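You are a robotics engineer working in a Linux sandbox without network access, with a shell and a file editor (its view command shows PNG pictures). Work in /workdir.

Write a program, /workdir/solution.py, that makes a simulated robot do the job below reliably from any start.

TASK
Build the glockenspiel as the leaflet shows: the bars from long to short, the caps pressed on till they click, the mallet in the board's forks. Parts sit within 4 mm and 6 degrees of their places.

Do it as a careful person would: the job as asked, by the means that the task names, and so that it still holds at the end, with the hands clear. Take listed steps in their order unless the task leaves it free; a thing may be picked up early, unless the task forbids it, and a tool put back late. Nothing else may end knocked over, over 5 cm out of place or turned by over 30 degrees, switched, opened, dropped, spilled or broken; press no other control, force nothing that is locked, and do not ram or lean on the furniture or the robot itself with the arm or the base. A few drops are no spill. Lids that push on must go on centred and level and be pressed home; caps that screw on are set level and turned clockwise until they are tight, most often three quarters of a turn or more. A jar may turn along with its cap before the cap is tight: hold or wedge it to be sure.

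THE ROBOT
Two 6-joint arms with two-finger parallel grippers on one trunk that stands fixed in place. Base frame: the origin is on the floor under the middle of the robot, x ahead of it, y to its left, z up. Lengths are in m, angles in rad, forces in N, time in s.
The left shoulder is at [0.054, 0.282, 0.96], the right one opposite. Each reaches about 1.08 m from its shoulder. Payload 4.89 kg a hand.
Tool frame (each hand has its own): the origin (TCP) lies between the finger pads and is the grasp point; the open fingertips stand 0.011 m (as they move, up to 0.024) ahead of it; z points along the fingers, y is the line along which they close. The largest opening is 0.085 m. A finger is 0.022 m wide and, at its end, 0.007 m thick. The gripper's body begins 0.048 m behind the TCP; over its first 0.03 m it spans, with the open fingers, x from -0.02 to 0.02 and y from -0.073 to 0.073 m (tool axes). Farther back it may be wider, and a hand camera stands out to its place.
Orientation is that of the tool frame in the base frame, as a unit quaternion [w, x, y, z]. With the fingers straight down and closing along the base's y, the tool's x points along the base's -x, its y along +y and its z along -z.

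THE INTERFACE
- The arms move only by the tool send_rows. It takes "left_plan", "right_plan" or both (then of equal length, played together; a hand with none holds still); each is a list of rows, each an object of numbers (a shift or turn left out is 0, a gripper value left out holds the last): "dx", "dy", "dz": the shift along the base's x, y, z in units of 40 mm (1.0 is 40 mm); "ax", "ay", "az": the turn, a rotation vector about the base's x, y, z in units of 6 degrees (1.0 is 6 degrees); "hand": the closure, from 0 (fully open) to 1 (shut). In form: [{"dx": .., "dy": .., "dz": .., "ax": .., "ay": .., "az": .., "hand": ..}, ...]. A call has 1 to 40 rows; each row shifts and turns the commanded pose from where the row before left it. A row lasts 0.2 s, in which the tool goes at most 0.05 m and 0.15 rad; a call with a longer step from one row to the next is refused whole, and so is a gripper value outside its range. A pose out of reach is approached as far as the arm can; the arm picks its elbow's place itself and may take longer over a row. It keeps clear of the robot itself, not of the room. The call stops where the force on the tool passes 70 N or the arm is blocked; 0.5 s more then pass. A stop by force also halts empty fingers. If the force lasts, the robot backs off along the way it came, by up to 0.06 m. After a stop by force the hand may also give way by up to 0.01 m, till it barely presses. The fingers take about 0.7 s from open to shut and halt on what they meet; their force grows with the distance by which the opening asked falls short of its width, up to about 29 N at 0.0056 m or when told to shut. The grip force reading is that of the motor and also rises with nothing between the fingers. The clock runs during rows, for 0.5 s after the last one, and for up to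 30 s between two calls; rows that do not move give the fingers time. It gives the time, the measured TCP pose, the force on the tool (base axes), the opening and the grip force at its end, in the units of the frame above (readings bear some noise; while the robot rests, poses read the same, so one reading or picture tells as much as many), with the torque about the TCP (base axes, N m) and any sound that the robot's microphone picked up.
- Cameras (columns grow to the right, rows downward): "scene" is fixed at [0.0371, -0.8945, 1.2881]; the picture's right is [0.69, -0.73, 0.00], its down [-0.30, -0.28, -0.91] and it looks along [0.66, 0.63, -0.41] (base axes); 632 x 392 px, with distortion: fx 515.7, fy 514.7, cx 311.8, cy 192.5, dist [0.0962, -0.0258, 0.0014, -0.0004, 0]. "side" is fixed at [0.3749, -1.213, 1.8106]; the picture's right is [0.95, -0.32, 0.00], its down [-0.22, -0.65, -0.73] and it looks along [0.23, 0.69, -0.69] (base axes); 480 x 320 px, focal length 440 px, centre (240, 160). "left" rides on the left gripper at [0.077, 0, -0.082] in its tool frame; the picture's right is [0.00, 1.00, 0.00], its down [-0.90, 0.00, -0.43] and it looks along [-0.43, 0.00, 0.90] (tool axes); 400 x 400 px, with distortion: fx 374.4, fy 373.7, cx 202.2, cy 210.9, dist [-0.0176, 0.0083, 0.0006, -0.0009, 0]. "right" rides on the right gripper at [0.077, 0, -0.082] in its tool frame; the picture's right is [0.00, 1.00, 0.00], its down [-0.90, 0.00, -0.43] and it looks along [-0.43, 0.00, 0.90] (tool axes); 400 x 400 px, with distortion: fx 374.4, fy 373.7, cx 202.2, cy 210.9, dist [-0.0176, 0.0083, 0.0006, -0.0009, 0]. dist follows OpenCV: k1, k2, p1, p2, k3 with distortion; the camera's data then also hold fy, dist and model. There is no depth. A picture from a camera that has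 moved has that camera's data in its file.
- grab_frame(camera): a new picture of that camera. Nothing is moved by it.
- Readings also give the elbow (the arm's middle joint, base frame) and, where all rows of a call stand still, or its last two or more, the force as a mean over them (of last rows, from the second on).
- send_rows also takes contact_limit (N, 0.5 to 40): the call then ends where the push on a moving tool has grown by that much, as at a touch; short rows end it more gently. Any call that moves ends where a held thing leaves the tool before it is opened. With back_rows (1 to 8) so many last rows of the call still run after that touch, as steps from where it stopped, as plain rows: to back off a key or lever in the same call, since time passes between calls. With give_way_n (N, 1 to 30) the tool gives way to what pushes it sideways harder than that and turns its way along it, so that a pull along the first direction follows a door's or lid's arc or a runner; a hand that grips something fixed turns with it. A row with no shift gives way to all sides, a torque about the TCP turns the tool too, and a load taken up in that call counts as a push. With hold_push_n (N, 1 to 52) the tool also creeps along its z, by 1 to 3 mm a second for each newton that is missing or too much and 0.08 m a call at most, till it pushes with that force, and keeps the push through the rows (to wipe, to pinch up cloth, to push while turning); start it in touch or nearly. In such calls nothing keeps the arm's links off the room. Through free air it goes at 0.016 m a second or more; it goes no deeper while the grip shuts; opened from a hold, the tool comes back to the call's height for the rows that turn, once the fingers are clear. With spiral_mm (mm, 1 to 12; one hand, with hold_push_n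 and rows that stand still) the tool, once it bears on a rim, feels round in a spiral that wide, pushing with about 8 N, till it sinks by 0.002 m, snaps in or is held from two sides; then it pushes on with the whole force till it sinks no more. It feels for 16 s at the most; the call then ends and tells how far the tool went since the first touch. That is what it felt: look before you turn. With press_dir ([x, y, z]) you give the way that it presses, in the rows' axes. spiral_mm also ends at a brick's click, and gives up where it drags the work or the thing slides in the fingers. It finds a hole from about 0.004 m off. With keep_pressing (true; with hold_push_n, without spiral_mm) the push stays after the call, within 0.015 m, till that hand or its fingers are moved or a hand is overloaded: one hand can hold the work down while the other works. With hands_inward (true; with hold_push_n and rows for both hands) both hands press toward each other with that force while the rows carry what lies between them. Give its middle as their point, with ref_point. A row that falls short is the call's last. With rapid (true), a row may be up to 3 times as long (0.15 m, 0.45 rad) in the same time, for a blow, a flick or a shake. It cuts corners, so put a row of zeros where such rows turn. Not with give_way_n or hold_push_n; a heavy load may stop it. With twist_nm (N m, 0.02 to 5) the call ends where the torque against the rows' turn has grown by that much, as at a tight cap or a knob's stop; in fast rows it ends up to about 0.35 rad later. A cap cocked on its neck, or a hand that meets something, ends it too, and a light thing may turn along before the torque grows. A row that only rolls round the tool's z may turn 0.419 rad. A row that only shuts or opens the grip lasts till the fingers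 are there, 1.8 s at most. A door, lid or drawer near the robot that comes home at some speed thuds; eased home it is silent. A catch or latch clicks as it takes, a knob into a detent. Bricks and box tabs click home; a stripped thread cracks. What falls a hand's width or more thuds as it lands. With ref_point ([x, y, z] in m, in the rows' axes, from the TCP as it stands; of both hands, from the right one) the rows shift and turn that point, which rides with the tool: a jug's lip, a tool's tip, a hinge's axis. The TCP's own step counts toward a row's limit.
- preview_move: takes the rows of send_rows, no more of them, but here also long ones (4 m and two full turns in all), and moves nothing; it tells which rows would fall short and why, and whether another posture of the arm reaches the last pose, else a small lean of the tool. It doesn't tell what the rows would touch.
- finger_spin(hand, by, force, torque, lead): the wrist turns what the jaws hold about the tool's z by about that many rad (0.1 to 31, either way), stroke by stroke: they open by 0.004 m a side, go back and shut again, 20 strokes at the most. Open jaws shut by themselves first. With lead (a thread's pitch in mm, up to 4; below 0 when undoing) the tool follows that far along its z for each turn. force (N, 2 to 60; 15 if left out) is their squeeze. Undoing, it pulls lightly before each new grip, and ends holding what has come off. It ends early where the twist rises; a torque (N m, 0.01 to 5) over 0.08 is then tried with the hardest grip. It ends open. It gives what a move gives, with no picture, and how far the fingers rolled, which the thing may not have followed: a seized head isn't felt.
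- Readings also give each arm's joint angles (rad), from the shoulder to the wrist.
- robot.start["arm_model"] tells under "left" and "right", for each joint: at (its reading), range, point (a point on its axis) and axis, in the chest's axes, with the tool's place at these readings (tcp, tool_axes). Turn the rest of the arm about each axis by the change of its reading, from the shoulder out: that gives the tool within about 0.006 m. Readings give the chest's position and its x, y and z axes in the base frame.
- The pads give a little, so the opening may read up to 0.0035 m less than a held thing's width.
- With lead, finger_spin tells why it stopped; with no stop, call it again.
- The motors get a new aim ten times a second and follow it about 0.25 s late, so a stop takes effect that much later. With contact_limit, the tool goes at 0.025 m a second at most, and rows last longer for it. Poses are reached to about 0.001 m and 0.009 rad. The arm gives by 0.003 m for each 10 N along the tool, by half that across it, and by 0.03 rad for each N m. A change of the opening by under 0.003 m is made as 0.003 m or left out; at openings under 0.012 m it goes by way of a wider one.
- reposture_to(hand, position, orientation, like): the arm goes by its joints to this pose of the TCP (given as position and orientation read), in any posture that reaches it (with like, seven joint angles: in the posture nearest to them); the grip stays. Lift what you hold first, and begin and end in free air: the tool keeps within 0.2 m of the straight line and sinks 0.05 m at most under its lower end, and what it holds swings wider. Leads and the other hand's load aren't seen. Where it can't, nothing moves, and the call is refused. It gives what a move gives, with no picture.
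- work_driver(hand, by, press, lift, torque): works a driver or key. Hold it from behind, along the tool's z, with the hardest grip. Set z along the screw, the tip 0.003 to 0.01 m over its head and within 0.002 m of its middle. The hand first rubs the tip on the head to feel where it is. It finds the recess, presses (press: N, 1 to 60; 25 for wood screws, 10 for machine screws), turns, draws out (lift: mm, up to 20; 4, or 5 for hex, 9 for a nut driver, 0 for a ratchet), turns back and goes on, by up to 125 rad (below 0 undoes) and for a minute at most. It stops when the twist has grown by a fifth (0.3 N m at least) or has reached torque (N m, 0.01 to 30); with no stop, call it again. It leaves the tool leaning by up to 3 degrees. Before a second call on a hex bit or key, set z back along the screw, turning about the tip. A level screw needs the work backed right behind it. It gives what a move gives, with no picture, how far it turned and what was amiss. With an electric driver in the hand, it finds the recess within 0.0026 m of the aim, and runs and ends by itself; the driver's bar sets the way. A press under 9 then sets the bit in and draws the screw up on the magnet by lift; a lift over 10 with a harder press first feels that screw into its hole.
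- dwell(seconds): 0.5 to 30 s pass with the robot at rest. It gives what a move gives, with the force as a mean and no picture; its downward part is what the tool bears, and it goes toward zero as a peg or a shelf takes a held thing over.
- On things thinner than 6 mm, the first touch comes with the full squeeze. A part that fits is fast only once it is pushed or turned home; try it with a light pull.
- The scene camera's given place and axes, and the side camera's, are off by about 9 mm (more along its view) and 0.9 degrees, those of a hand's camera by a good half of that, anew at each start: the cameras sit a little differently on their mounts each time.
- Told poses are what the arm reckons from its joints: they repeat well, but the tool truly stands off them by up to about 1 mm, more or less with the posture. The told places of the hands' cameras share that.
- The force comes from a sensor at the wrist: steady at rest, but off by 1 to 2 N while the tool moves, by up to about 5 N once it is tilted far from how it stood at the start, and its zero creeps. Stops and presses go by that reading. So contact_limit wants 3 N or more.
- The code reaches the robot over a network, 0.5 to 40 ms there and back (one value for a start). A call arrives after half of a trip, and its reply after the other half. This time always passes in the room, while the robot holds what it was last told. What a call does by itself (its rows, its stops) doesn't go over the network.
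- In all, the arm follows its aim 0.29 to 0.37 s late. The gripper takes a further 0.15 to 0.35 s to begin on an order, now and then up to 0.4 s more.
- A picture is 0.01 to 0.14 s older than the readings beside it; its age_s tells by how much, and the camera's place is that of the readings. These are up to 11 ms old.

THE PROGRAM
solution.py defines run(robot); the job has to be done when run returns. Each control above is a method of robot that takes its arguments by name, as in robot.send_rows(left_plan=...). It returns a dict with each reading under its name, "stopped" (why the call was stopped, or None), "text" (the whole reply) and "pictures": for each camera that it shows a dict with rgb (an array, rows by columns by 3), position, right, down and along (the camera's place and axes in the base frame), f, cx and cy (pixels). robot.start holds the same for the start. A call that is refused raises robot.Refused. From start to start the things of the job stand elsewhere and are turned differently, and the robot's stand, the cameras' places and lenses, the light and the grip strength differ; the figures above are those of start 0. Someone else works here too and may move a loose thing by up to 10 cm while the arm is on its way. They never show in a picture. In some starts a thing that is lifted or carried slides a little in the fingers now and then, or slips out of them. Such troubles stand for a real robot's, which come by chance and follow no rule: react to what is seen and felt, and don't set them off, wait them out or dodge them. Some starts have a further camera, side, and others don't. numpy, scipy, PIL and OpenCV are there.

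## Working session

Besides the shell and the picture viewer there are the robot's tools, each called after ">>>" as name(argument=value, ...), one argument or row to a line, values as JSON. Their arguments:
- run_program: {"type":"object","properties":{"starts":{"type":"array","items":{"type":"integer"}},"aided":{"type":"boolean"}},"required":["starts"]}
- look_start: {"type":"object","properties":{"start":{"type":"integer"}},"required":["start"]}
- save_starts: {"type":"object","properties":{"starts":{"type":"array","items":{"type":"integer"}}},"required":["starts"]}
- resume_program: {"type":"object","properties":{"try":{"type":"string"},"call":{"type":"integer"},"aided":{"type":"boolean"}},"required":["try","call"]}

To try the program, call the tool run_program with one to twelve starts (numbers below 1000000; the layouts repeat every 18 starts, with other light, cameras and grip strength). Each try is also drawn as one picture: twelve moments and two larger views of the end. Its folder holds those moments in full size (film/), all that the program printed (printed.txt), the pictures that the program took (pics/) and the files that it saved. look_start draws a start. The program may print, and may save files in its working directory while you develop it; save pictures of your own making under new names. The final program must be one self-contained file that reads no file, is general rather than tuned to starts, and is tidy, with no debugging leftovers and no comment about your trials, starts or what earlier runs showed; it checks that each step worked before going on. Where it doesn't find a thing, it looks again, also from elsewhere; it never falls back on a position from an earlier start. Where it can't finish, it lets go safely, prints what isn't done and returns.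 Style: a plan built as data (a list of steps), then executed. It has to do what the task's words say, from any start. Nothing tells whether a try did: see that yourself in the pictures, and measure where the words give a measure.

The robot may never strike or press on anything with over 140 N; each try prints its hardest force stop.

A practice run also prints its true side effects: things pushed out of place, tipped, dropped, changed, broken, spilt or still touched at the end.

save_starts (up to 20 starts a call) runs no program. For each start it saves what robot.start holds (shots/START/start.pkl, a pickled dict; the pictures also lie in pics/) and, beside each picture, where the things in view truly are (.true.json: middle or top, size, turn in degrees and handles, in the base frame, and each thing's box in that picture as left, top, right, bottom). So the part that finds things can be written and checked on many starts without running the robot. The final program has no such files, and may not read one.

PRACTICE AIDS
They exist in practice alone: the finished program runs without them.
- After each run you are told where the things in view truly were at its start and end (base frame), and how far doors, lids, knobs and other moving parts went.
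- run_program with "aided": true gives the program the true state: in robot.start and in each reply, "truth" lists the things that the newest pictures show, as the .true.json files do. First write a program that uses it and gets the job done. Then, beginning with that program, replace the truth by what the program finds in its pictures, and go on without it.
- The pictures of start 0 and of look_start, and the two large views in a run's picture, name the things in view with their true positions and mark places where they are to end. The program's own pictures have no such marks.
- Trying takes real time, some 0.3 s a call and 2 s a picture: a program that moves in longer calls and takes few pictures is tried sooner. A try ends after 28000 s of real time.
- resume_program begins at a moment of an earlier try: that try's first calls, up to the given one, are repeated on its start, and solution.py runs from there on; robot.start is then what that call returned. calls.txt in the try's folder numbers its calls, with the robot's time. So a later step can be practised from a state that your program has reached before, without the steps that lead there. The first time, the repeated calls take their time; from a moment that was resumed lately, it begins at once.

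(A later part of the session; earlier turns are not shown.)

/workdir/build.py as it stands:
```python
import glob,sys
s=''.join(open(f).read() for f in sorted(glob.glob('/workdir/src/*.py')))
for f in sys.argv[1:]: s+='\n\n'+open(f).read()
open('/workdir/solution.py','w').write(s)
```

>>> run_program(
  starts=[18],
)

```text
start 18: the program ran to its end; ended at 198 s after 148 calls; force stops 0; side effects: gl back is still touched; picture: runs/010_start18/film.png
truly, at the start (base frame, m): glockenspiel board middle [0.827, -0.09, 0.735], turned -93.0 degrees; red felted rail middle [0.769, -0.329, 0.739], turned -178.0 degrees; green felted rail middle [0.881, -0.572, 0.736], turned -76.0 degrees; red bar middle [0.717, 0.245, 0.734], turned -98.0 degrees; orange bar middle [0.97, 0.206, 0.734], turned -90.0 degrees; yellow bar middle [0.701, 0.136, 0.734], turned -98.0 degrees; green bar middle [0.97, 0.316, 0.734], turned -90.0 degrees; teal bar middle [0.97, 0.151, 0.734], turned -90.0 degrees; blue bar middle [0.725, 0.299, 0.734], turned -98.0 degrees; purple bar middle [0.97, 0.261, 0.734], turned -90.0 degrees; pink bar middle [0.709, 0.19, 0.734], turned -98.0 degrees; mallet middle [0.662, -0.013, 0.741], turned -96.0 degrees; pin cap middle [0.677, -0.386, 0.726], turned -179.0 degrees; pin cap middle [0.758, -0.42, 0.726], turned -43.0 degrees; pin cap middle [0.813, -0.366, 0.726], turned -170.0 degrees; pin cap middle [0.723, -0.387, 0.726], turned 35.0 degrees
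truly, at the end (base frame, m): glockenspiel board middle [0.827, -0.09, 0.735], turned -93.0 degrees; red felted rail middle [0.88, -0.1, 0.764], turned -96.0 degrees; green felted rail middle [0.881, -0.572, 0.736], turned -76.0 degrees; red bar middle [0.717, 0.245, 0.734], turned -98.0 degrees; orange bar middle [0.97, 0.206, 0.734], turned -90.0 degrees; yellow bar middle [0.701, 0.136, 0.734], turned -98.0 degrees; green bar middle [0.97, 0.316, 0.734], turned -90.0 degrees; teal bar middle [0.97, 0.151, 0.734], turned -90.0 degrees; blue bar middle [0.725, 0.299, 0.734], turned -98.0 degrees; purple bar middle [0.97, 0.261, 0.734], turned -90.0 degrees; pink bar middle [0.709, 0.19, 0.734], turned -98.0 degrees; mallet middle [0.662, -0.013, 0.741], turned -96.0 degrees; pin cap middle [0.677, -0.386, 0.726], turned -179.0 degrees; pin cap middle [0.758, -0.42, 0.726], turned -43.0 degrees; pin cap middle [0.813, -0.366, 0.726], turned -170.0 degrees; pin cap middle [0.723, -0.387, 0.726], turned 35.0 degrees
Traceback (most recent call last):
  File "solution.py", line 1385, in run
    try: _run(_Rec(robot))
         ~~~~^^^^^^^^^^^^^
  File "solution.py", line 1337, in run
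    builder.fit(part)
    ~~~~~~~~~~~^^^^^^
  File "solution.py", line 1326, in fit
    raise Trouble(f"the {part.name} won't go on")
<run_path>.Trouble: the red rail won't go on
```

```bash
cd /workdir
grep -v "^   #.* travel" runs/010_start18/log.txt | cut -c1-190 | head -130
```

```text
  fit board_guesses  [3] (284.6 574.5 714.5|y0.6 t0.7) d (2.63 -2.96 -5.46|-0.05 -0.69 0.56) sup 0.22 n115
  fit board_guesses  [3] (829.7 -89.3 725.0|y89.3 t2.8) d (-2.80 0.24 5.00|-0.99 -2.67 1.29) sup 0.86 n451
  fit board_guesses  [3] (375.9 -562.8 718.8|y97.8 t0.1) d (-7.12 7.43 -1.20|0.06 0.10 -2.23) sup 0.15 n42
  fit board_guesses  [3] (301.1 -27.5 720.6|y1.2 t0.1) d (-0.44 7.08 0.56|-0.11 0.05 -2.76) sup 0.40 n199
  fit board_guesses  [3] (292.3 252.4 716.5|y0.6 t0.5) d (-1.66 2.89 -3.48|0.07 -0.47 0.57) sup 0.42 n219
  fit find_board  [5] (822.3 -90.2 717.4|y87.1 t0.3) d (-0.87 -0.72 -2.60|0.09 -0.34 -0.88) sup 1.00 n522
  fit calibrate  [9, 11, 13, 15, 17] (826.4 -88.5 719.7|y86.8 t0.0) d (3.85 -5.95 2.27|0.02 -0.02 -1.16) sup 0.99 n2025
  camera (2.52 3.56 0.39|-0.16 -0.37 0.08) [0.99230766 0.9929079  1.0158731 ]
  fit calibrate  [32, 34, 36, 38, 40] (826.9 -90.2 718.6|y86.8 t0.0) d (-3.55 -2.63 -1.03|-0.00 0.02 -1.25) sup 0.96 n1997
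  camera (-3.79 1.21 -0.35|-0.16 -0.13 -0.20) [0.978395  1.0021231 1.0213674]
  fit candidates red rail [25, 23, 36] (768.9 -326.7 720.4|y2.3 t1.7) d (-1.02 0.55 1.76|1.73 -0.07 -1.71) sup 0.96 n680
  fit candidates red rail [23, 9, 29] (701.0 -329.5 719.6|y2.3 t1.0) d (-2.88 0.85 0.92|0.96 -0.32 -1.69) sup 0.66 n329
  fit candidates red rail [25, 27, 40] (835.7 -324.6 716.0|y2.4 t0.5) d (-0.24 -0.43 -2.64|-0.29 -0.38 -1.59) sup 0.65 n195
  fit candidates green rail [27, 25, 29] (880.8 -571.1 719.4|y103.7 t0.8) d (-0.80 0.37 0.76|-0.81 0.09 -0.30) sup 0.97 n778
  fit candidates green rail [27, 29, 23] (895.2 -630.7 719.7|y103.8 t0.8) d (2.62 0.10 1.06|-0.77 -0.11 -0.18) sup 0.73 n538
  fit candidates green rail [27, 25, 29] (865.5 -508.5 719.1|y103.6 t0.7) d (-1.14 0.70 0.48|-0.70 0.26 -0.43) sup 0.60 n547
  fit candidates red bar [42, 48, 11] (716.9 244.4 730.4|y171.7 t1.4) d (-1.18 1.23 -0.27|-1.33 0.50 -0.32) sup 0.88 n281
  fit candidates red bar [42, 48, 11] (754.1 239.1 731.1|y171.8 t1.6) d (3.75 1.23 0.50|-1.40 0.85 -0.17) sup 0.51 n170
  fit candidates red bar [42, 48, 11] (678.9 250.0 730.1|y171.7 t0.9) d (-5.16 1.06 -0.56|-0.48 0.72 -0.34) sup 0.51 n142
  fit candidates orange bar [44, 46, 42] (971.0 205.3 730.2|y0.0 t0.1) d (0.06 -1.50 -0.48|0.05 -0.07 0.00) sup 0.99 n504
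  fit candidates orange bar [42] (590.5 230.9 730.5|y90.1 t0.4) d (-0.00 -0.61 -0.09|0.00 0.39 -5.86) sup 0.52 n75
  fit candidates orange bar [44, 46, 42] (933.2 205.3 730.1|y180.0 t0.7) d (-1.41 1.39 -0.57|0.32 0.60 3.96) sup 0.57 n298
  fit candidates yellow bar [42, 11, 9] (700.7 135.1 732.7|y171.7 t0.5) d (0.32 -0.29 2.09|-0.43 0.30 -0.34) sup 1.00 n233
  fit candidates yellow bar [42, 11] (666.0 140.2 733.9|y171.7 t0.2) d (-1.15 0.46 3.28|-0.12 0.19 -0.34) sup 0.60 n114
  fit candidates green bar [46, 44, 48] (970.8 315.5 730.8|y0.0 t0.5) d (-0.17 0.66 0.21|0.47 -0.15 0.03) sup 1.00 n408
  fit candidates green bar [46, 44, 48] (936.3 315.5 730.8|y-0.0 t0.5) d (1.36 0.64 0.12|0.44 -0.31 -0.05) sup 0.55 n232
  fit candidates green bar [46, 44, 48] (1004.5 315.5 730.9|y0.1 t0.6) d (-2.39 0.66 0.28|0.55 -0.08 0.08) sup 0.61 n247
  fit candidates teal bar [44, 46, 42] (970.6 150.1 731.0|y-0.0 t0.4) d (-0.32 0.31 0.32|-0.36 -0.01 -0.03) sup 1.00 n376
  fit candidates teal bar [44, 46, 42] (934.9 150.2 731.7|y0.0 t1.1) d (-0.04 0.36 1.07|-0.26 1.06 -3.98) sup 0.61 n225
  fit candidates teal bar [44, 46, 42] (999.8 150.1 731.2|y-0.0 t0.5) d (-4.30 -2.39 0.59|-0.17 -0.52 -4.03) sup 0.56 n218
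  fit candidates blue bar [48, 42, 11] (725.0 298.7 730.0|y171.6 t0.4) d (-0.22 1.05 -0.64|-0.34 0.08 -0.36) sup 1.00 n236
  fit candidates blue bar [48, 42, 11] (754.2 294.5 730.2|y171.6 t0.2) d (3.79 -0.13 -0.48|0.01 0.16 -0.36) sup 0.52 n123
  fit candidates purple bar [46, 44, 48] (970.9 260.4 730.4|y-0.0 t0.4) d (-0.02 -0.44 -0.21|0.41 -0.02 -0.03) sup 1.00 n309
  fit candidates purple bar [46, 44, 48] (940.8 260.4 730.3|y0.0 t0.3) d (-0.11 -0.42 -0.32|0.19 -0.19 0.04) sup 0.51 n157
  fit candidates purple bar [46, 44, 48] (999.3 260.4 730.5|y-0.0 t0.4) d (-1.58 -0.43 -0.16|0.09 -0.37 -0.05) sup 0.51 n159
  fit candidates pink bar [42, 48, 11] (708.8 189.7 731.3|y172.1 t0.5) d (1.24 -0.68 0.69|-0.55 -0.03 0.08) sup 0.95 n217
  fit candidates mallet [13, 36, 38] (665.6 -13.4 744.4|y-98.7 t1.4) d (1.34 1.79 3.80|-0.09 1.39 -1.74) sup 0.59 n198
  fit candidates cap 1 [23, 29, 34] (676.7 -384.3 718.7|y0.0 t0.0) d (-0.24 -0.06 0.08|-0.00 -0.00 0.00) sup 1.00 n63
  fit candidates cap 1 [25, 23, 29] (722.5 -385.3 718.7|y0.0 t0.0) d (0.59 -1.15 0.10|0.00 -0.00 0.00) sup 1.00 n60
  fit candidates cap 1 [29, 23, 34] (642.9 -455.5 718.7|y0.0 t0.0) d (-1.02 0.68 0.05|-0.00 -0.00 0.00) sup 1.00 n60
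  fit candidates cap 1 [17, 40, 23] (637.5 -263.7 718.6|y0.0 t0.0) d (-0.41 0.46 0.00|0.00 0.00 0.00) sup 1.00 n30
  fit candidates cap 1 [25, 27, 23] (757.8 -419.4 718.6|y0.0 t0.0) d (-0.11 -2.24 -0.03|-0.00 -0.00 0.00) sup 1.00 n60
  fit candidates cap 1 [25, 27, 23] (812.6 -365.1 718.7|y0.0 t0.0) d (0.68 -1.92 0.06|0.00 -0.00 0.00) sup 1.00 n90
  fit candidates cap 1 [25, 27, 23] (997.8 -409.8 718.7|y0.0 t0.0) d (2.89 -1.62 0.10|0.00 0.00 0.00) sup 1.00 n90
  fit candidates cap 1 [25, 27, 23] (878.2 -365.1 718.7|y0.0 t0.0) d (0.23 1.08 0.09|-0.00 -0.00 0.00) sup 1.00 n90
  fit candidates cap 1 [23, 29, 34] (636.2 -320.6 718.6|y-0.0 t0.0) d (-1.75 -2.41 0.00|0.00 -0.00 -0.00) sup 0.59 n17
  fit candidates cap 1 [42, 32, 48] (733.0 149.7 718.6|y-0.0 t0.0) d (-3.89 -3.07 -0.01|0.00 -0.00 -0.00) sup 0.64 n18
  fit candidates cap 1 [23, 29, 34] (595.4 -349.6 718.6|y0.0 t0.0) d (-0.53 1.64 -0.01|-0.00 0.00 0.00) sup 0.65 n24
plan red rail (768.9 -326.7 720.4|y2.3 t1.7) right lean 5 cant -0 x -1 open 32 turns 0 180 0.1s
  fit confirm red rail [51] (770.1 -327.1 717.8|y2.5 t1.5) d (1.18 -0.50 -2.53|-0.55 -0.83 0.22) sup 0.97 n255
   #52 pick r n1  t94 [ 768.4 -328.2  780.4] F [-1.0, 0.0, 0.2] w31.7  {"right joints allow a turn about the tool's z of": [3.142, -2.793]}
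   #53 pick r n1 {'contact_limit': 5.0} t96 [ 767.5 -327.4  749.4] F [-0.3, -0.4, -0.2] w31.7  {"right joints allow a turn about the tool's z of": [3.142, -2.793]}
   #54 pick r n1  t97 [ 767.4 -327.4  749.5] F [-1.5, 0.1, 2.1] w15.8  {"right joints allow a turn about the tool's z of": [3.142, -2.793]}
  fit see_held red rail [55] (769.6 -326.0 717.6|y2.6 t1.0) d (-0.44 1.12 -0.31|-0.24 0.45 0.06) sup 0.99 n99
  fit see_held red rail [58] (866.9 -230.3 847.6|y83.4 t0.1) d (1.17 -0.49 -0.05|-0.03 0.31 0.08) sup 1.00 n109
  fit track 1 [58] (826.5 -88.6 718.8|y-93.1 t0.0) d (-1.55 -0.51 0.21|0.00 0.00 0.12) sup 1.00 n125
   #60 settle r n2  t107 [881.5 -95.4 783. ] F [-0.9, 0.3, 0.0] w15.8  {"right joints allow a turn about the tool's z of": [4.189, -1.745]}
   #61 settle r n2  t108 [881.3 -95.3 782.3] F [-0.3, 0.1, -1.1] w15.8  {"right joints allow a turn about the tool's z of": [4.189, -1.745]}
   #62 settle r n2  t109 [881.6 -95.  781.9] F [-0.3, 0.2, -1.1] w15.8  {"right joints allow a turn about the tool's z of": [4.189, -1.745]}
  fit see_held red rail [63] (881.6 -91.9 749.9|y83.6 t1.1) d (-0.33 0.19 0.04|-0.27 -0.80 0.04) sup 0.99 n98
  fit track 1 [58, 63] (826.5 -88.7 719.4|y-93.2 t0.0) d (0.13 0.02 0.51|0.03 0.02 -0.07) sup 1.00 n183
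   #64 settle r n2  t111 [882.1 -94.3 783.3] F [-0.2, -0.1, -0.5] w15.8  {"right joints allow a turn about the tool's z of": [4.189, -1.745]}
  fit see_held red rail [65] (881.8 -90.6 751.2|y83.4 t0.3) d (1.18 -0.06 -0.09|-0.11 0.13 -0.04) sup 0.95 n95
  fit track 1 [58, 65] (826.3 -88.9 720.0|y-93.2 t0.1) d (0.17 -0.16 0.62|0.03 0.01 -0.00) sup 1.00 n182
   #66 settle r n2  t112 [881.5 -95.3 783.8] F [-0.8, 0.2, -0.8] w15.8  {"right joints allow a turn about the tool's z of": [4.189, -1.745]}
   #67 settle r n2  t113 [882.2 -96.6 783.3] F [-0.1, 0.0, -1.0] w15.8  {"right joints allow a turn about the tool's z of": [4.189, -1.745]}
   #68 settle r n2  t114 [881.8 -95.2 783.7] F [-0.9, 0.2, -0.8] w15.8  {"right joints allow a turn about the tool's z of": [4.189, -1.745]}
   #69 settle r n2  t115 [881.8 -96.3 783.5] F [-0.6, -0.3, -0.9] w15.8  {"right joints allow a turn about the tool's z of": [4.189, -1.745]}
   #70 settle r n2  t116 [881.1 -95.6 783.4] F [-0.6, 0.4, -0.9] w15.8  {"right joints allow a turn about the tool's z of": [4.189, -1.745]}
  fit see_held red rail [71] (881.1 -90.9 751.2|y83.3 t0.1) d (0.75 -0.07 -0.15|-0.02 0.15 -0.01) sup 0.95 n98
  fit track 1 [58, 71] (826.3 -88.7 719.3|y-93.1 t0.1) d (-0.21 -0.06 -0.68|-0.01 0.02 0.06) sup 1.00 n183
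   #72 settle r n2  t118 [882.1 -96.7 782.8] F [-0.2, 0.4, -0.3] w15.8  {"right joints allow a turn about the tool's z of": [4.189, -1.745]}
   #73 settle r n2  t119 [881.5 -96.8 784.2] F [-0.6, -0.2, -0.5] w15.8  {"right joints allow a turn about the tool's z of": [4.189, -1.745]}
   #74 settle r n2  t120 [881.2 -95.4 782.6] F [-0.2, -0.3, -0.8] w15.8  {"right joints allow a turn about the tool's z of": [4.189, -1.745]}
   #75 settle r n2  t121 [881.9 -97.  782.6] F [-0.9, -0.2, -0.8] w15.8  {"right joints allow a turn about the tool's z of": [4.189, -1.745]}
   #76 settle r n2  t122 [881.  -96.5 783.6] F [-0.4, -0.1, -0.3] w15.8  {"right joints allow a turn about the tool's z of": [4.189, -1.745]}
  fit see_held red rail [77] (881.2 -90.9 751.2|y83.6 t0.1) d (0.95 -0.19 -0.16|0.02 0.16 -0.03) sup 0.93 n101
  fit track 1 [58, 77] (826.4 -88.8 719.6|y-93.2 t0.1) d (0.06 0.12 0.27|0.02 0.02 -0.04) sup 1.00 n183
   #78 settle r n2  t123 [881.8 -97.4 783.4] F [-0.2, -0.4, -0.7] w15.8  {"right joints allow a turn about the tool's z of": [4.189, -1.745]}
   #79 settle r n2  t124 [881.6 -97.5 783.8] F [-0.8, 0.0, 0.0] w15.8  {"right joints allow a turn about the tool's z of": [4.189, -1.745]}
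   #80 settle r n2  t125 [881.3 -97.5 782.7] F [-0.4, -0.2, -0.4] w15.8  {"right joints allow a turn about the tool's z of": [4.189, -1.745]}
   #81 settle r n2  t126 [881.5 -97.9 783.8] F [-0.6, 0.1, -1.0] w15.8  {"right joints allow a turn about the tool's z of": [4.189, -1.745]}
   #82 settle r n2  t128 [881.6 -98.1 783.9] F [-0.3, -0.5, -0.7] w15.8  {"right joints allow a turn about the tool's z of": [4.189, -1.745]}
   #83 lower r n1 {'contact_limit': 5.0} t129 [881.5 -97.6 774.4] F [-0.5, -0.4, 1.3] w15.8 stopped in row 1 (right hand): the force on the tool changed by as much as was asked; the commande
  fit see_held red rail [86] (868.1 -227.0 849.1|y83.3 t0.1) d (0.14 0.23 0.11|0.00 0.27 0.09) sup 0.87 n90
  fit track 1 [86] (826.2 -88.7 719.6|y-93.1 t0.1) d (-0.06 -0.20 -0.00|0.00 0.00 0.05) sup 1.00 n128
   #88 settle r n2  t136 [881.9 -97.9 783.4] F [-0.5, 0.0, -0.4] w15.8  {"right joints allow a turn about the tool's z of": [4.189, -1.745]}
   #89 settle r n2  t138 [880.8 -97.3 782.7] F [-0.5, -0.2, -0.7] w15.8  {"right joints allow a turn about the tool's z of": [4.189, -1.745]}
   #90 settle r n2  t139 [881.7 -97.6 783.9] F [-0.3, 0.0, -0.6] w15.8  {"right joints allow a turn about the tool's z of": [4.189, -1.745]}
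   #91 settle r n2  t140 [881.5 -98.4 783.1] F [-0.9, -0.4, -0.9] w15.8  {"right joints allow a turn about the tool's z of": [4.189, -1.745]}
   #92 settle r n2  t141 [880.9 -97.1 783.7] F [-0.6, 0.0, -0.5] w15.8  {"right joints allow a turn about the tool's z of": [4.189, -1.745]}
  fit see_held red rail [93] (881.2 -91.0 751.4|y83.5 t0.8) d (0.02 -0.19 -0.06|0.16 -0.58 -0.01) sup 0.92 n100
  fit track 1 [86, 93] (826.3 -88.7 719.6|y-93.2 t0.1) d (-0.00 0.05 0.04|0.01 0.02 -0.03) sup 1.00 n187
   #94 settle r n2  t142 [881.2 -98.  783.3] F [-0.1, -0.3, -0.8] w15.8  {"right joints allow a turn about the tool's z of": [4.189, -1.745]}
   #95 settle r n2  t143 [881.3 -97.7 783.2] F [-1.0, 0.0, -0.6] w15.8  {"right joints allow a turn about the tool's z of": [4.189, -1.745]}
  fit see_held red rail [96] (881.5 -92.7 751.0|y83.5 t0.3) d (-0.91 -0.05 0.11|0.01 0.13 -0.05) sup 0.91 n99
  fit track 1 [86, 96] (826.3 -88.7 719.8|y-93.2 t0.1) d (0.04 -0.01 0.15|0.01 0.01 -0.00) sup 1.00 n187
   #97 settle r n2  t145 [881.  -96.4 783.6] F [-0.3, 0.2, -0.6] w15.8  {"right joints allow a turn about the tool's z of": [4.189, -1.745]}
   #98 settle r n2  t146 [881.2 -96.3 784.4] F [-0.3, 0.1, -1.0] w15.8  {"right joints allow a turn about the tool's z of": [4.189, -1.745]}
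   #99 settle r n2  t147 [881.1 -97.2 783.3] F [-0.4, 0.6, -0.9] w15.8  {"right joints allow a turn about the tool's z of": [4.189, -1.745]}
   #100 settle r n2  t148 [881.4 -96.7 783.3] F [-0.8, 0.4, -0.7] w15.8  {"right joints allow a turn about the tool's z of": [4.189, -1.745]}
   #101 settle r n2  t149 [881.4 -96.5 783.9] F [-0.7, 0.3, -0.6] w15.8  {"right joints allow a turn about the tool's z of": [4.189, -1.745]}
  fit see_held red rail [102] (881.6 -91.0 751.8|y83.6 t0.5) d (0.50 0.04 0.07|-0.03 -0.09 0.04) sup 0.89 n97
  fit track 1 [86, 102] (826.2 -88.8 720.0|y-93.2 t0.1) d (0.07 -0.06 0.26|0.02 0.01 -0.00) sup 1.00 n186
   #103 settle r n2  t150 [881.4 -97.6 783.6] F [-0.2, 0.1, -0.6] w15.8  {"right joints allow a turn about the tool's z of": [4.189, -1.745]}
   #104 settle r n2  t151 [880.6 -97.1 783.8] F [-0.7, 0.0, -1.1] w15.8  {"right joints allow a turn about the tool's z of": [4.189, -1.745]}
   #105 settle r n2  t152 [880.6 -97.1 784.3] F [-0.6, 0.2, -0.5] w15.8  {"right joints allow a turn about the tool's z of": [4.189, -1.745]}
   #106 settle r n2  t153 [881.7 -97.6 783.7] F [-0.3, -0.3, -0.6] w15.8  {"right joints allow a turn about the tool's z of": [4.189, -1.745]}
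   #107 settle r n2  t154 [881.3 -96.5 783. ] F [-0.7, 0.3, -0.8] w15.8  {"right joints allow a turn about the tool's z of": [4.189, -1.745]}
  fit see_held red rail [108] (881.2 -91.3 750.9|y83.7 t0.5) d (-0.36 0.17 0.06|0.04 0.03 -0.09) sup 0.90 n92
  fit track 1 [86, 108] (826.2 -88.7 719.8|y-93.2 t0.1) d (-0.07 -0.00 -0.23|0.00 0.01 0.01) sup 1.00 n187
   #109 settle r n2  t156 [881.1 -97.2 783.2] F [-0.6, -0.1, -0.4] w15.8  {"right joints allow a turn about the tool's z of": [4.189, -1.745]}
   #110 settle r n2  t157 [881.1 -96.7 783.7] F [-0.6, -0.1, -0.4] w15.8  {"right joints allow a turn about the tool's z of": [4.189, -1.745]}
   #111 settle r n2  t158 [881.3 -96.9 783.7] F [-0.7, 0.2, -0.3] w15.8  {"right joints allow a turn about the tool's z of": [4.189, -1.745]}
   #112 settle r n2  t159 [881.2 -96.8 783.4] F [-0.8, 0.0, -0.6] w15.8  {"right joints allow a turn about the tool's z of": [4.189, -1.745]}
   #113 settle r n2  t160 [881.3 -96.8 783.7] F [-0.4, 0.3, -0.7] w15.8  {"right joints allow a turn about the tool's z of": [4.189, -1.745]}
   #114 lower r n1 {'contact_limit': 5.0} t162 [881.6 -96.6 774.5] F [-0.4, 0.3, 0.9] w15.8 stopped in row 1 (right hand): the force on the tool changed by as much as was asked; the commande
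  fit see_held red rail [117] (866.6 -227.6 848.9|y83.9 t0.4) d (-0.58 -0.05 -0.44|0.32 0.34 -0.00) sup 0.95 n104
  fit track 1 [117] (826.2 -88.3 719.6|y-93.2 t0.2) d (-0.41 -0.03 -0.20|0.00 0.00 0.01) sup 1.00 n132
   #119 settle r n2  t169 [881.3 -95.9 784.2] F [-0.8, -0.2, -0.8] w15.8  {"right joints allow a turn about the tool's z of": [4.189, -1.745]}
   #120 settle r n2  t170 [880.4 -95.8 783.7] F [-0.5, 0.1, -0.6] w15.8  {"right joints allow a turn about the tool's z of": [4.189, -1.745]}
   #121 settle r n2  t171 [881.9 -95.9 784.1] F [-0.6, 0.0, -1.0] w15.8  {"right joints allow a turn about the tool's z of": [4.189, -1.745]}
   #122 settle r n2  t172 [881.  -96.1 782.8] F [-0.6, -0.2, -0.3] w15.8  {"right joints allow a turn about the tool's z of": [4.189, -1.745]}
   #123 settle r n2  t174 [881.1 -96.3 784.5] F [-0.7, 0.9, -0.9] w15.8  {"right joints allow a turn about the tool's z of": [4.189, -1.745]}
  fit see_held red rail [124] (881.3 -90.8 752.0|y83.8 t0.6) d (0.96 0.29 -0.01|-0.08 -0.38 0.04) sup 0.90 n91
  fit track 1 [117, 124] (826.2 -88.3 719.5|y-93.2 t0.2) d (-0.03 0.02 -0.07|0.00 0.01 -0.00) sup 1.00 n195
   #125 settle r n2  t175 [880.9 -96.4 783.7] F [-0.6, 0.0, -0.5] w15.8  {"right joints allow a turn about the tool's z of": [4.189, -1.745]}
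   #126 settle r n2  t176 [881.7 -96.8 783. ] F [-0.4, 0.0, -1.2] w15.8  {"right joints allow a turn about the tool's z of": [4.189, -1.745]}
   #127 settle r n2  t177 [881.8 -96.8 784.4] F [-0.5, -0.2, -0.6] w15.8  {"right joints allow a turn about the tool's z of": [4.189, -1.745]}
   #128 settle r n2  t178 [880.8 -96.6 783.7] F [-0.7, 0.2, -0.9] w15.8  {"right joints allow a turn about the tool's z of": [4.189, -1.745]}
```

```bash
cd /workdir && wc -l src/*.py && cat src/a_kit.py src/b_parts.py
```

```text
  229 src/a_kit.py
  142 src/b_parts.py
  267 src/c_vision.py
  116 src/d_finding.py
  103 src/e_arms.py
   81 src/f_grasps.py
  247 src/g_bench.py
  153 src/h_build.py
 1338 total
"""Build the glockenspiel: rails on the board, bars on the rails, caps on the pins, mallet in the forks.

Parts are found in the hand cameras' pictures by colour and then measured by fitting their known
outlines to the edges seen. Poses are 4 x 4 matrices in the base frame; lengths are in metres.
"""
from copy import copy
from dataclasses import dataclass, field
from functools import cached_property
from itertools import product

import cv2
import numpy as np
from scipy.spatial.transform import Rotation

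MM = 0.001
DEG = np.pi / 180
UP = np.array([0.0, 0.0, 1.0])


# ---------------------------------------------------------------- poses

def pose(place=(0, 0, 0), turn=(0, 0, 0)):
    """The pose with this position and rotation vector."""
    matrix = np.eye(4)
    matrix[:3, :3] = Rotation.from_rotvec(turn).as_matrix()
    matrix[:3, 3] = place
    return matrix


def level(place, yaw=0.0):
    return pose(place, (0, 0, yaw))


def inverse(matrix):
    return np.linalg.inv(matrix)


def apply(matrix, points):
    return np.asarray(points, float) @ matrix[:3, :3].T + matrix[:3, 3]


def shifted(matrix, shift):
    return pose(shift) @ matrix


def raised(matrix, height):
    return shifted(matrix, height * UP)


def turn_of(matrix):
    return Rotation.from_matrix(matrix[:3, :3]).as_rotvec()


def yaw_of(matrix):
    return np.arctan2(matrix[1, 0], matrix[0, 0])


def tilt_of(matrix):
    return np.arccos(np.clip(matrix[2, 2], -1, 1))


def heading(yaw):
    return np.array([np.cos(yaw), np.sin(yaw), 0.0])


def unit(vectors):
    return vectors / np.maximum(np.linalg.norm(vectors, axis=-1, keepdims=True), 1e-12)


def apart(a, b):
    """Distance between two places, seen from above."""
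    return np.linalg.norm((np.asarray(a) - b)[..., :2], axis=-1)


# ---------------------------------------------------------------- boxes
# A box is its three ranges in its own frame. The room that a thing takes is a list of (pose, box) pairs.

def corners(box):
    return np.array(list(product(*box)))


def carried(frame, room):
    return [(frame @ place, box) for place, box in room]


def solids(room):
    """Middles, axes (as rows) and half sizes of the boxes."""
    frames, boxes = map(np.array, zip(*room))
    axes = frames[:, :3, :3].transpose(0, 2, 1)
    return frames[:, :3, 3] + np.einsum("bi,bik->bk", boxes.mean(2), axes), axes, np.ptp(boxes, axis=2) / 2


def gaps(first, second):
    """For each pair of boxes, how far apart they are at least; below zero where they overlap."""
    (middle_a, axes_a, half_a), (middle_b, axes_b, half_b) = solids(first), solids(second)
    axes_a, axes_b = np.broadcast_arrays(axes_a[:, None], axes_b[None])
    crossed = np.cross(axes_a[:, :, :, None], axes_b[:, :, None]).reshape(len(first), len(second), 9, 3)
    axes = unit(np.concatenate([axes_a, axes_b, crossed + 1e-9], axis=2))
    spans = (np.abs(axes @ axes_a.swapaxes(2, 3)) @ half_a[:, None, :, None]
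             + np.abs(axes @ axes_b.swapaxes(2, 3)) @ half_b[None, :, :, None])
    return np.max(np.abs(axes @ (middle_b[None] - middle_a[:, None])[..., None]) - spans, axis=(2, 3))


def hidden(points, eye, room):
    """Which of the points the boxes hide from the eye."""
    if not room:
        return np.zeros(len(points), bool)
    middles, axes, halves = solids(room)
    start = np.einsum("bik,bk->bi", axes, eye - middles)[:, None]
    ray = (points - eye) @ axes.swapaxes(1, 2) + 1e-12
    near, far = (-start - np.sign(ray) * halves[:, None]) / ray, (-start + np.sign(ray) * halves[:, None]) / ray
    return np.any(np.maximum(near.max(2), 0) < np.minimum(far.min(2), 0.995), axis=0)


# ---------------------------------------------------------------- outlines
# An outline gives, for an eye in the part's frame: points on the part's visible edges, the edges'
# directions, the outward directions, and the cue by which such an edge is told in a picture.

EDGE_STEP = 2 * MM


def line(a, b, outward, cue):
    a, b = np.array(a, float), np.array(b, float)
    count = max(2, round(np.linalg.norm(b - a) / EDGE_STEP))
    points = a + (np.arange(count)[:, None] + 0.5) / count * (b - a)
    return points, np.tile(unit(b - a), (count, 1)), np.tile(outward, (count, 1)), cue


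def arc(centre, radius, cue, middle=0.0, span=2 * np.pi, axes=((1, 0, 0), (0, 1, 0))):
    count = max(4, round(span * 2.5), round(span * radius / EDGE_STEP))
    angle = middle + ((np.arange(count) + 0.5) / count - 0.5) * span
    outward = np.c_[np.cos(angle), np.sin(angle)] @ axes
    return centre + radius * outward, np.c_[-np.sin(angle), np.cos(angle)] @ axes, outward, cue


@dataclass
class Slab:
    """The silhouette of a flat box with bevelled edges.

    A side that shows as a strip narrower than `blur` (rad) is left out, as its two edges can't be told apart.
    """
    length: float
    width: float
    bottom: float
    top: float
    cue: str
    bevel: float = 0.0
    blur: float = 0.0

    def edges(self, eye):
        half = np.array([self.length, self.width, 0]) / 2
        inset = np.array([1, 0, 0, 1]) * self.bevel
        height = np.array([self.top, self.top - self.bevel, self.bottom + self.bevel, self.bottom])
        for axis, sign in product((0, 1), (-1, 1)):
            outward, along = sign * np.eye(3)[axis], np.eye(3)[1 - axis] * (half - MM - self.bevel)
            angle = np.arctan2(half[axis] - inset - sign * eye[axis], eye[2] - height)
            outmost = angle.argmax()
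            if not 0.002 < angle[outmost] - angle[0] < self.blur:
                middle = outward * (half - inset[outmost]) + UP * height[outmost]
                yield line(middle - along, middle + along, outward, self.cue)


@dataclass
class Disc:
    """A level circle: the mouth of a hole or the top of a peg."""
    centre: tuple
    radius: float
    cue: str = "dark"

    def edges(self, eye):
        yield arc(np.array(self.centre), self.radius, self.cue)


@dataclass
class Rod:
    """The two flanks of a round rod."""
    a: tuple
    b: tuple
    radius: float
    cue: str

    def edges(self, eye):
        a, b = np.array(self.a), np.array(self.b)
        side = unit(np.cross(b - a, eye - a))
        for outward in (side, -side):
            yield line(a + self.radius * outward, b + self.radius * outward, outward, self.cue)


@dataclass
class Drum:
    """An upright cylinder with chamfered ends: flanks, near foot and far rim."""
    radius: float
    height: float
    chamfer: float

    def edges(self, eye):
        near = np.arctan2(eye[1], eye[0])
        low, high = UP * self.chamfer, UP * (self.height - self.chamfer)
        yield from Rod(low, high, self.radius, "dark").edges(eye)
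        yield arc(low, self.radius, "dark", near, np.pi)
        yield arc(high, self.radius, "any", near + np.pi, np.pi)


@dataclass
class Ball:
    centre: tuple
    radius: float
    cue: str

    def edges(self, eye):
        sight = unit(eye - self.centre)
        first = unit(np.cross(sight, (0.6, 0.8, 0)))
        yield arc(np.array(self.centre), self.radius, self.cue, axes=(first, np.cross(sight, first)))


@dataclass
class Piece:
    """An outline set at a pose within a larger whole, less the edges that the given boxes hide."""
    outline: list
    frame: np.ndarray
    hiders: list

    def edges(self, eye):
        own = [edge for shape in self.outline for edge in shape.edges(apply(inverse(self.frame), eye))]
        for cue in dict.fromkeys(edge[3] for edge in own):
            points, directions, outwards = map(np.vstack, zip(*(edge[:3] for edge in own if edge[3] == cue)))
            points, turn = apply(self.frame, points), self.frame[:3, :3].T
            clear = ~hidden(points, eye, self.hiders)
            yield points[clear], directions[clear] @ turn, outwards[clear] @ turn, cue


# ---------------------------------------------------------------- the kit
# The board's frame has x from the long bars to the short ones and y from the forks to the back.
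# Every other part has x along its length. Origins lie in the undersides; the mallet's is on its axis.

BAR_COLOURS = ("red", "orange", "yellow", "green", "teal", "blue", "purple", "pink")
BOARD_TOP, FELT_TOP, BAR_TOP, CAP_TOP = 9.5, 21.5, 5.0, 13.0
BAR_PITCH, BAR_MIDDLE = 32.0, 17.8
RAIL_SPREAD, RAIL_SLANT = 37.5, 3.32 * DEG
PEG_X, FORK_X, FORK_Y = 136.0, 55.0, -95.0
PIN_TOPS = {"red": 38.0, "green": 32.0}
PIN_XS = [(index - 3.5) * BAR_PITCH / np.cos(RAIL_SLANT) for index in range(8)]
HALF_TURNS = (0.0, np.pi)


def mm(*values):
    return np.array(values, float) * MM


@dataclass
class Patch:
    """The coloured face by which a part is told from above."""
    colour: str
    length: float
    width: float
    height: float


@dataclass
class Hold:
    """How a part is taken: its width between the pads, the heights that they cover, and the choices left."""
    width: float
    low: float
    high: float
    offsets: tuple = (0.0,)
    turns: tuple = HALF_TURNS


@dataclass(eq=False)
class Part:
    """A part of the kit.

    `seat` is its place on the board, `rests` are heights over the table at which it may lie, and
    `rack` is the boxes of what it lies on at the first of them.
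    """
    kind: str
    name: str
    outline: list
    boxes: list
    patch: Patch = None
    hold: Hold = None
    seat: np.ndarray = None
    rests: tuple = (0.0,)
    rack: tuple = ()
    pose: np.ndarray = None
    fitted: bool = False

    def room(self, frame=None):
        return [(self.pose if frame is None else frame, box) for box in self.boxes]


def make_board():
    forks = [mm((x - 5, x + 5), (FORK_Y - 9, FORK_Y + 9), (0, 31)) for x in (-FORK_X, FORK_X)]
    return Part("board", "board", [Slab(*mm(310, 225, 0, BOARD_TOP), "warm", bevel=2.3 * MM)],
                [mm((-155, 155), (-112.5, 112.5), (0, BOARD_TOP))] + forks, Patch("wood", *mm(310, 225, BOARD_TOP)))


def make_rail(colour, side):
    """The rail with this felt, at the back (side 1) or the front (side -1)."""
    top = PIN_TOPS[colour]
    outline = [Slab(*mm(254.4, 15.6, FELT_TOP, FELT_TOP), colour)]
    outline += [Disc(mm(x, 0, 20), 4.75 * MM) for x in (-136.2, 136.2)]
    outline += [Rod(mm(x, 0, top - 7), mm(x, 0, top - 1.5), 2 * MM, "any") for x in PIN_XS]
    boxes = [mm((-147, 147), (-8, 8), (0, FELT_TOP))] + [mm((x - 2, x + 2), (-2, 2), (0, top)) for x in PIN_XS]
    return Part("rail", f"{colour} rail", outline, boxes, Patch(colour, *mm(254, 16, FELT_TOP)),
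                Hold(*mm(16, 7, 20), offsets=mm(0, -30, -60)),
                level(mm(0, BAR_MIDDLE + side * RAIL_SPREAD, BOARD_TOP), -side * RAIL_SLANT), mm(0, BOARD_TOP))


def pin_place(index):
    """Where bar number `index` lies along the board, and how far its holes are from its middle (mm)."""
    x = (index - 3.5) * BAR_PITCH
    return x, RAIL_SPREAD - x * np.tan(RAIL_SLANT)


def make_bar(index):
    colour, length = BAR_COLOURS[index], 159.4 - 6.72 * index
    x, hole = pin_place(index)
    outline = [Slab(*mm(length, 25, 0, BAR_TOP), colour, blur=0.016)]
    outline += [Disc(mm(end * hole, 0, BAR_TOP), 3 * MM) for end in (-1, 1)]
    return Part("bar", f"{colour} bar", outline, [mm((-length / 2, length / 2), (-12.5, 12.5), (0, BAR_TOP))],
                Patch(colour, *mm(length, 25, BAR_TOP)), Hold(*mm(25, -1.5, BAR_TOP)),
                level(mm(x, BAR_MIDDLE, BOARD_TOP + FELT_TOP), np.pi / 2), mm(12, 0, BOARD_TOP + FELT_TOP),
                [mm((x - 5, x + 5), (-45, 45), (-12, 0)) for x in (-20, 20)])


def make_cap(index):
    x, hole = pin_place(index)
    return Part("cap", f"cap {index + 1}", [Drum(*mm(6.5, CAP_TOP, 1.5))], [mm((-6.5, 6.5), (-6.5, 6.5), (0, CAP_TOP))],
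                Patch("black", *mm(13, 13, CAP_TOP / 2)), Hold(*mm(13, 3, CAP_TOP), turns=np.arange(24) * 15 * DEG),
                level(mm(x, BAR_MIDDLE + hole, BOARD_TOP + FELT_TOP + BAR_TOP)))


def make_mallet():
    outline = [Ball(mm(91, 0, 0), 11 * MM, "red"), Rod(mm(-100, 0, 0), mm(78, 0, 0), 3.5 * MM, "any")]
    boxes = [mm((-102, 80), (-3.5, 3.5), (-3.5, 3.5)), mm((80, 102), (-11, 11), (-11, 11))]
    rack = [mm((-70, 70), (-18, 18), (-22, -17))] + [mm((x - 8, x + 8), (-9, 9), (-22, 8)) for x in (-FORK_X, FORK_X)]
    return Part("mallet", "mallet", outline, boxes, Patch("red", *mm(22, 22, 0)), Hold(*mm(7, -6, 6), mm(20, -20), (0.0,)),
                level(mm(0, FORK_Y, 24)), mm(22, 8), rack)


# ---------------------------------------------------------------- the hand

FULL_OPENING = 85 * MM
PAD_HALF, PAD_LENGTH = 11 * MM, 38 * MM
BODY_BOXES = [mm((-20, 20), (-73, 73), (-78, -48)), mm((-55, 60), (-45, 45), (-170, -68)),
              mm((60, 108), (-18, 18), (-115, -68)), mm((-60, 120), (-70, 70), (-300, -185))]


def tip_reach(opening):
    """How far the fingertips stand ahead of the TCP."""
    return np.interp(opening / MM, (17, 25, 34, 42, 59, 85), (24.0, 23.7, 23.0, 22.0, 19.0, 11.0)) * MM


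def finger_boxes(opening):
    """Boxes (x, y and z ranges in the tool frame) round the pads, their carriers and the links."""
    gap, tip = opening / 2 / MM, tip_reach(opening) / MM
    one_side = [((-11, 11), (gap, gap + 7.5), (tip - 38, tip)),
                ((-8, 8), (gap + 7, gap + 15), (tip - 38, tip - 9)),
                ((-14, 14), (gap, gap + 20), (tip - 55, tip - 36)),
                ((-14, 14), (gap + 15, gap + 45), (tip - 70, tip - 42))]
    return [mm(x, (sign * y[0], sign * y[1]), z) for x, y, z in one_side for sign in (-1, 1)]


def hand_room(opening):
    return [(np.eye(4), box) for box in finger_boxes(opening) + BODY_BOXES]


def stance(yaw, lean=0.0, cant=0.0):
    """The tool's turn with the fingers down, leaning ahead along `yaw` and canted sideways; the camera is behind."""
    return level((0, 0, 0), yaw) @ pose(turn=(cant, 0, 0)) @ pose(turn=(0, np.pi - lean, 0))
```

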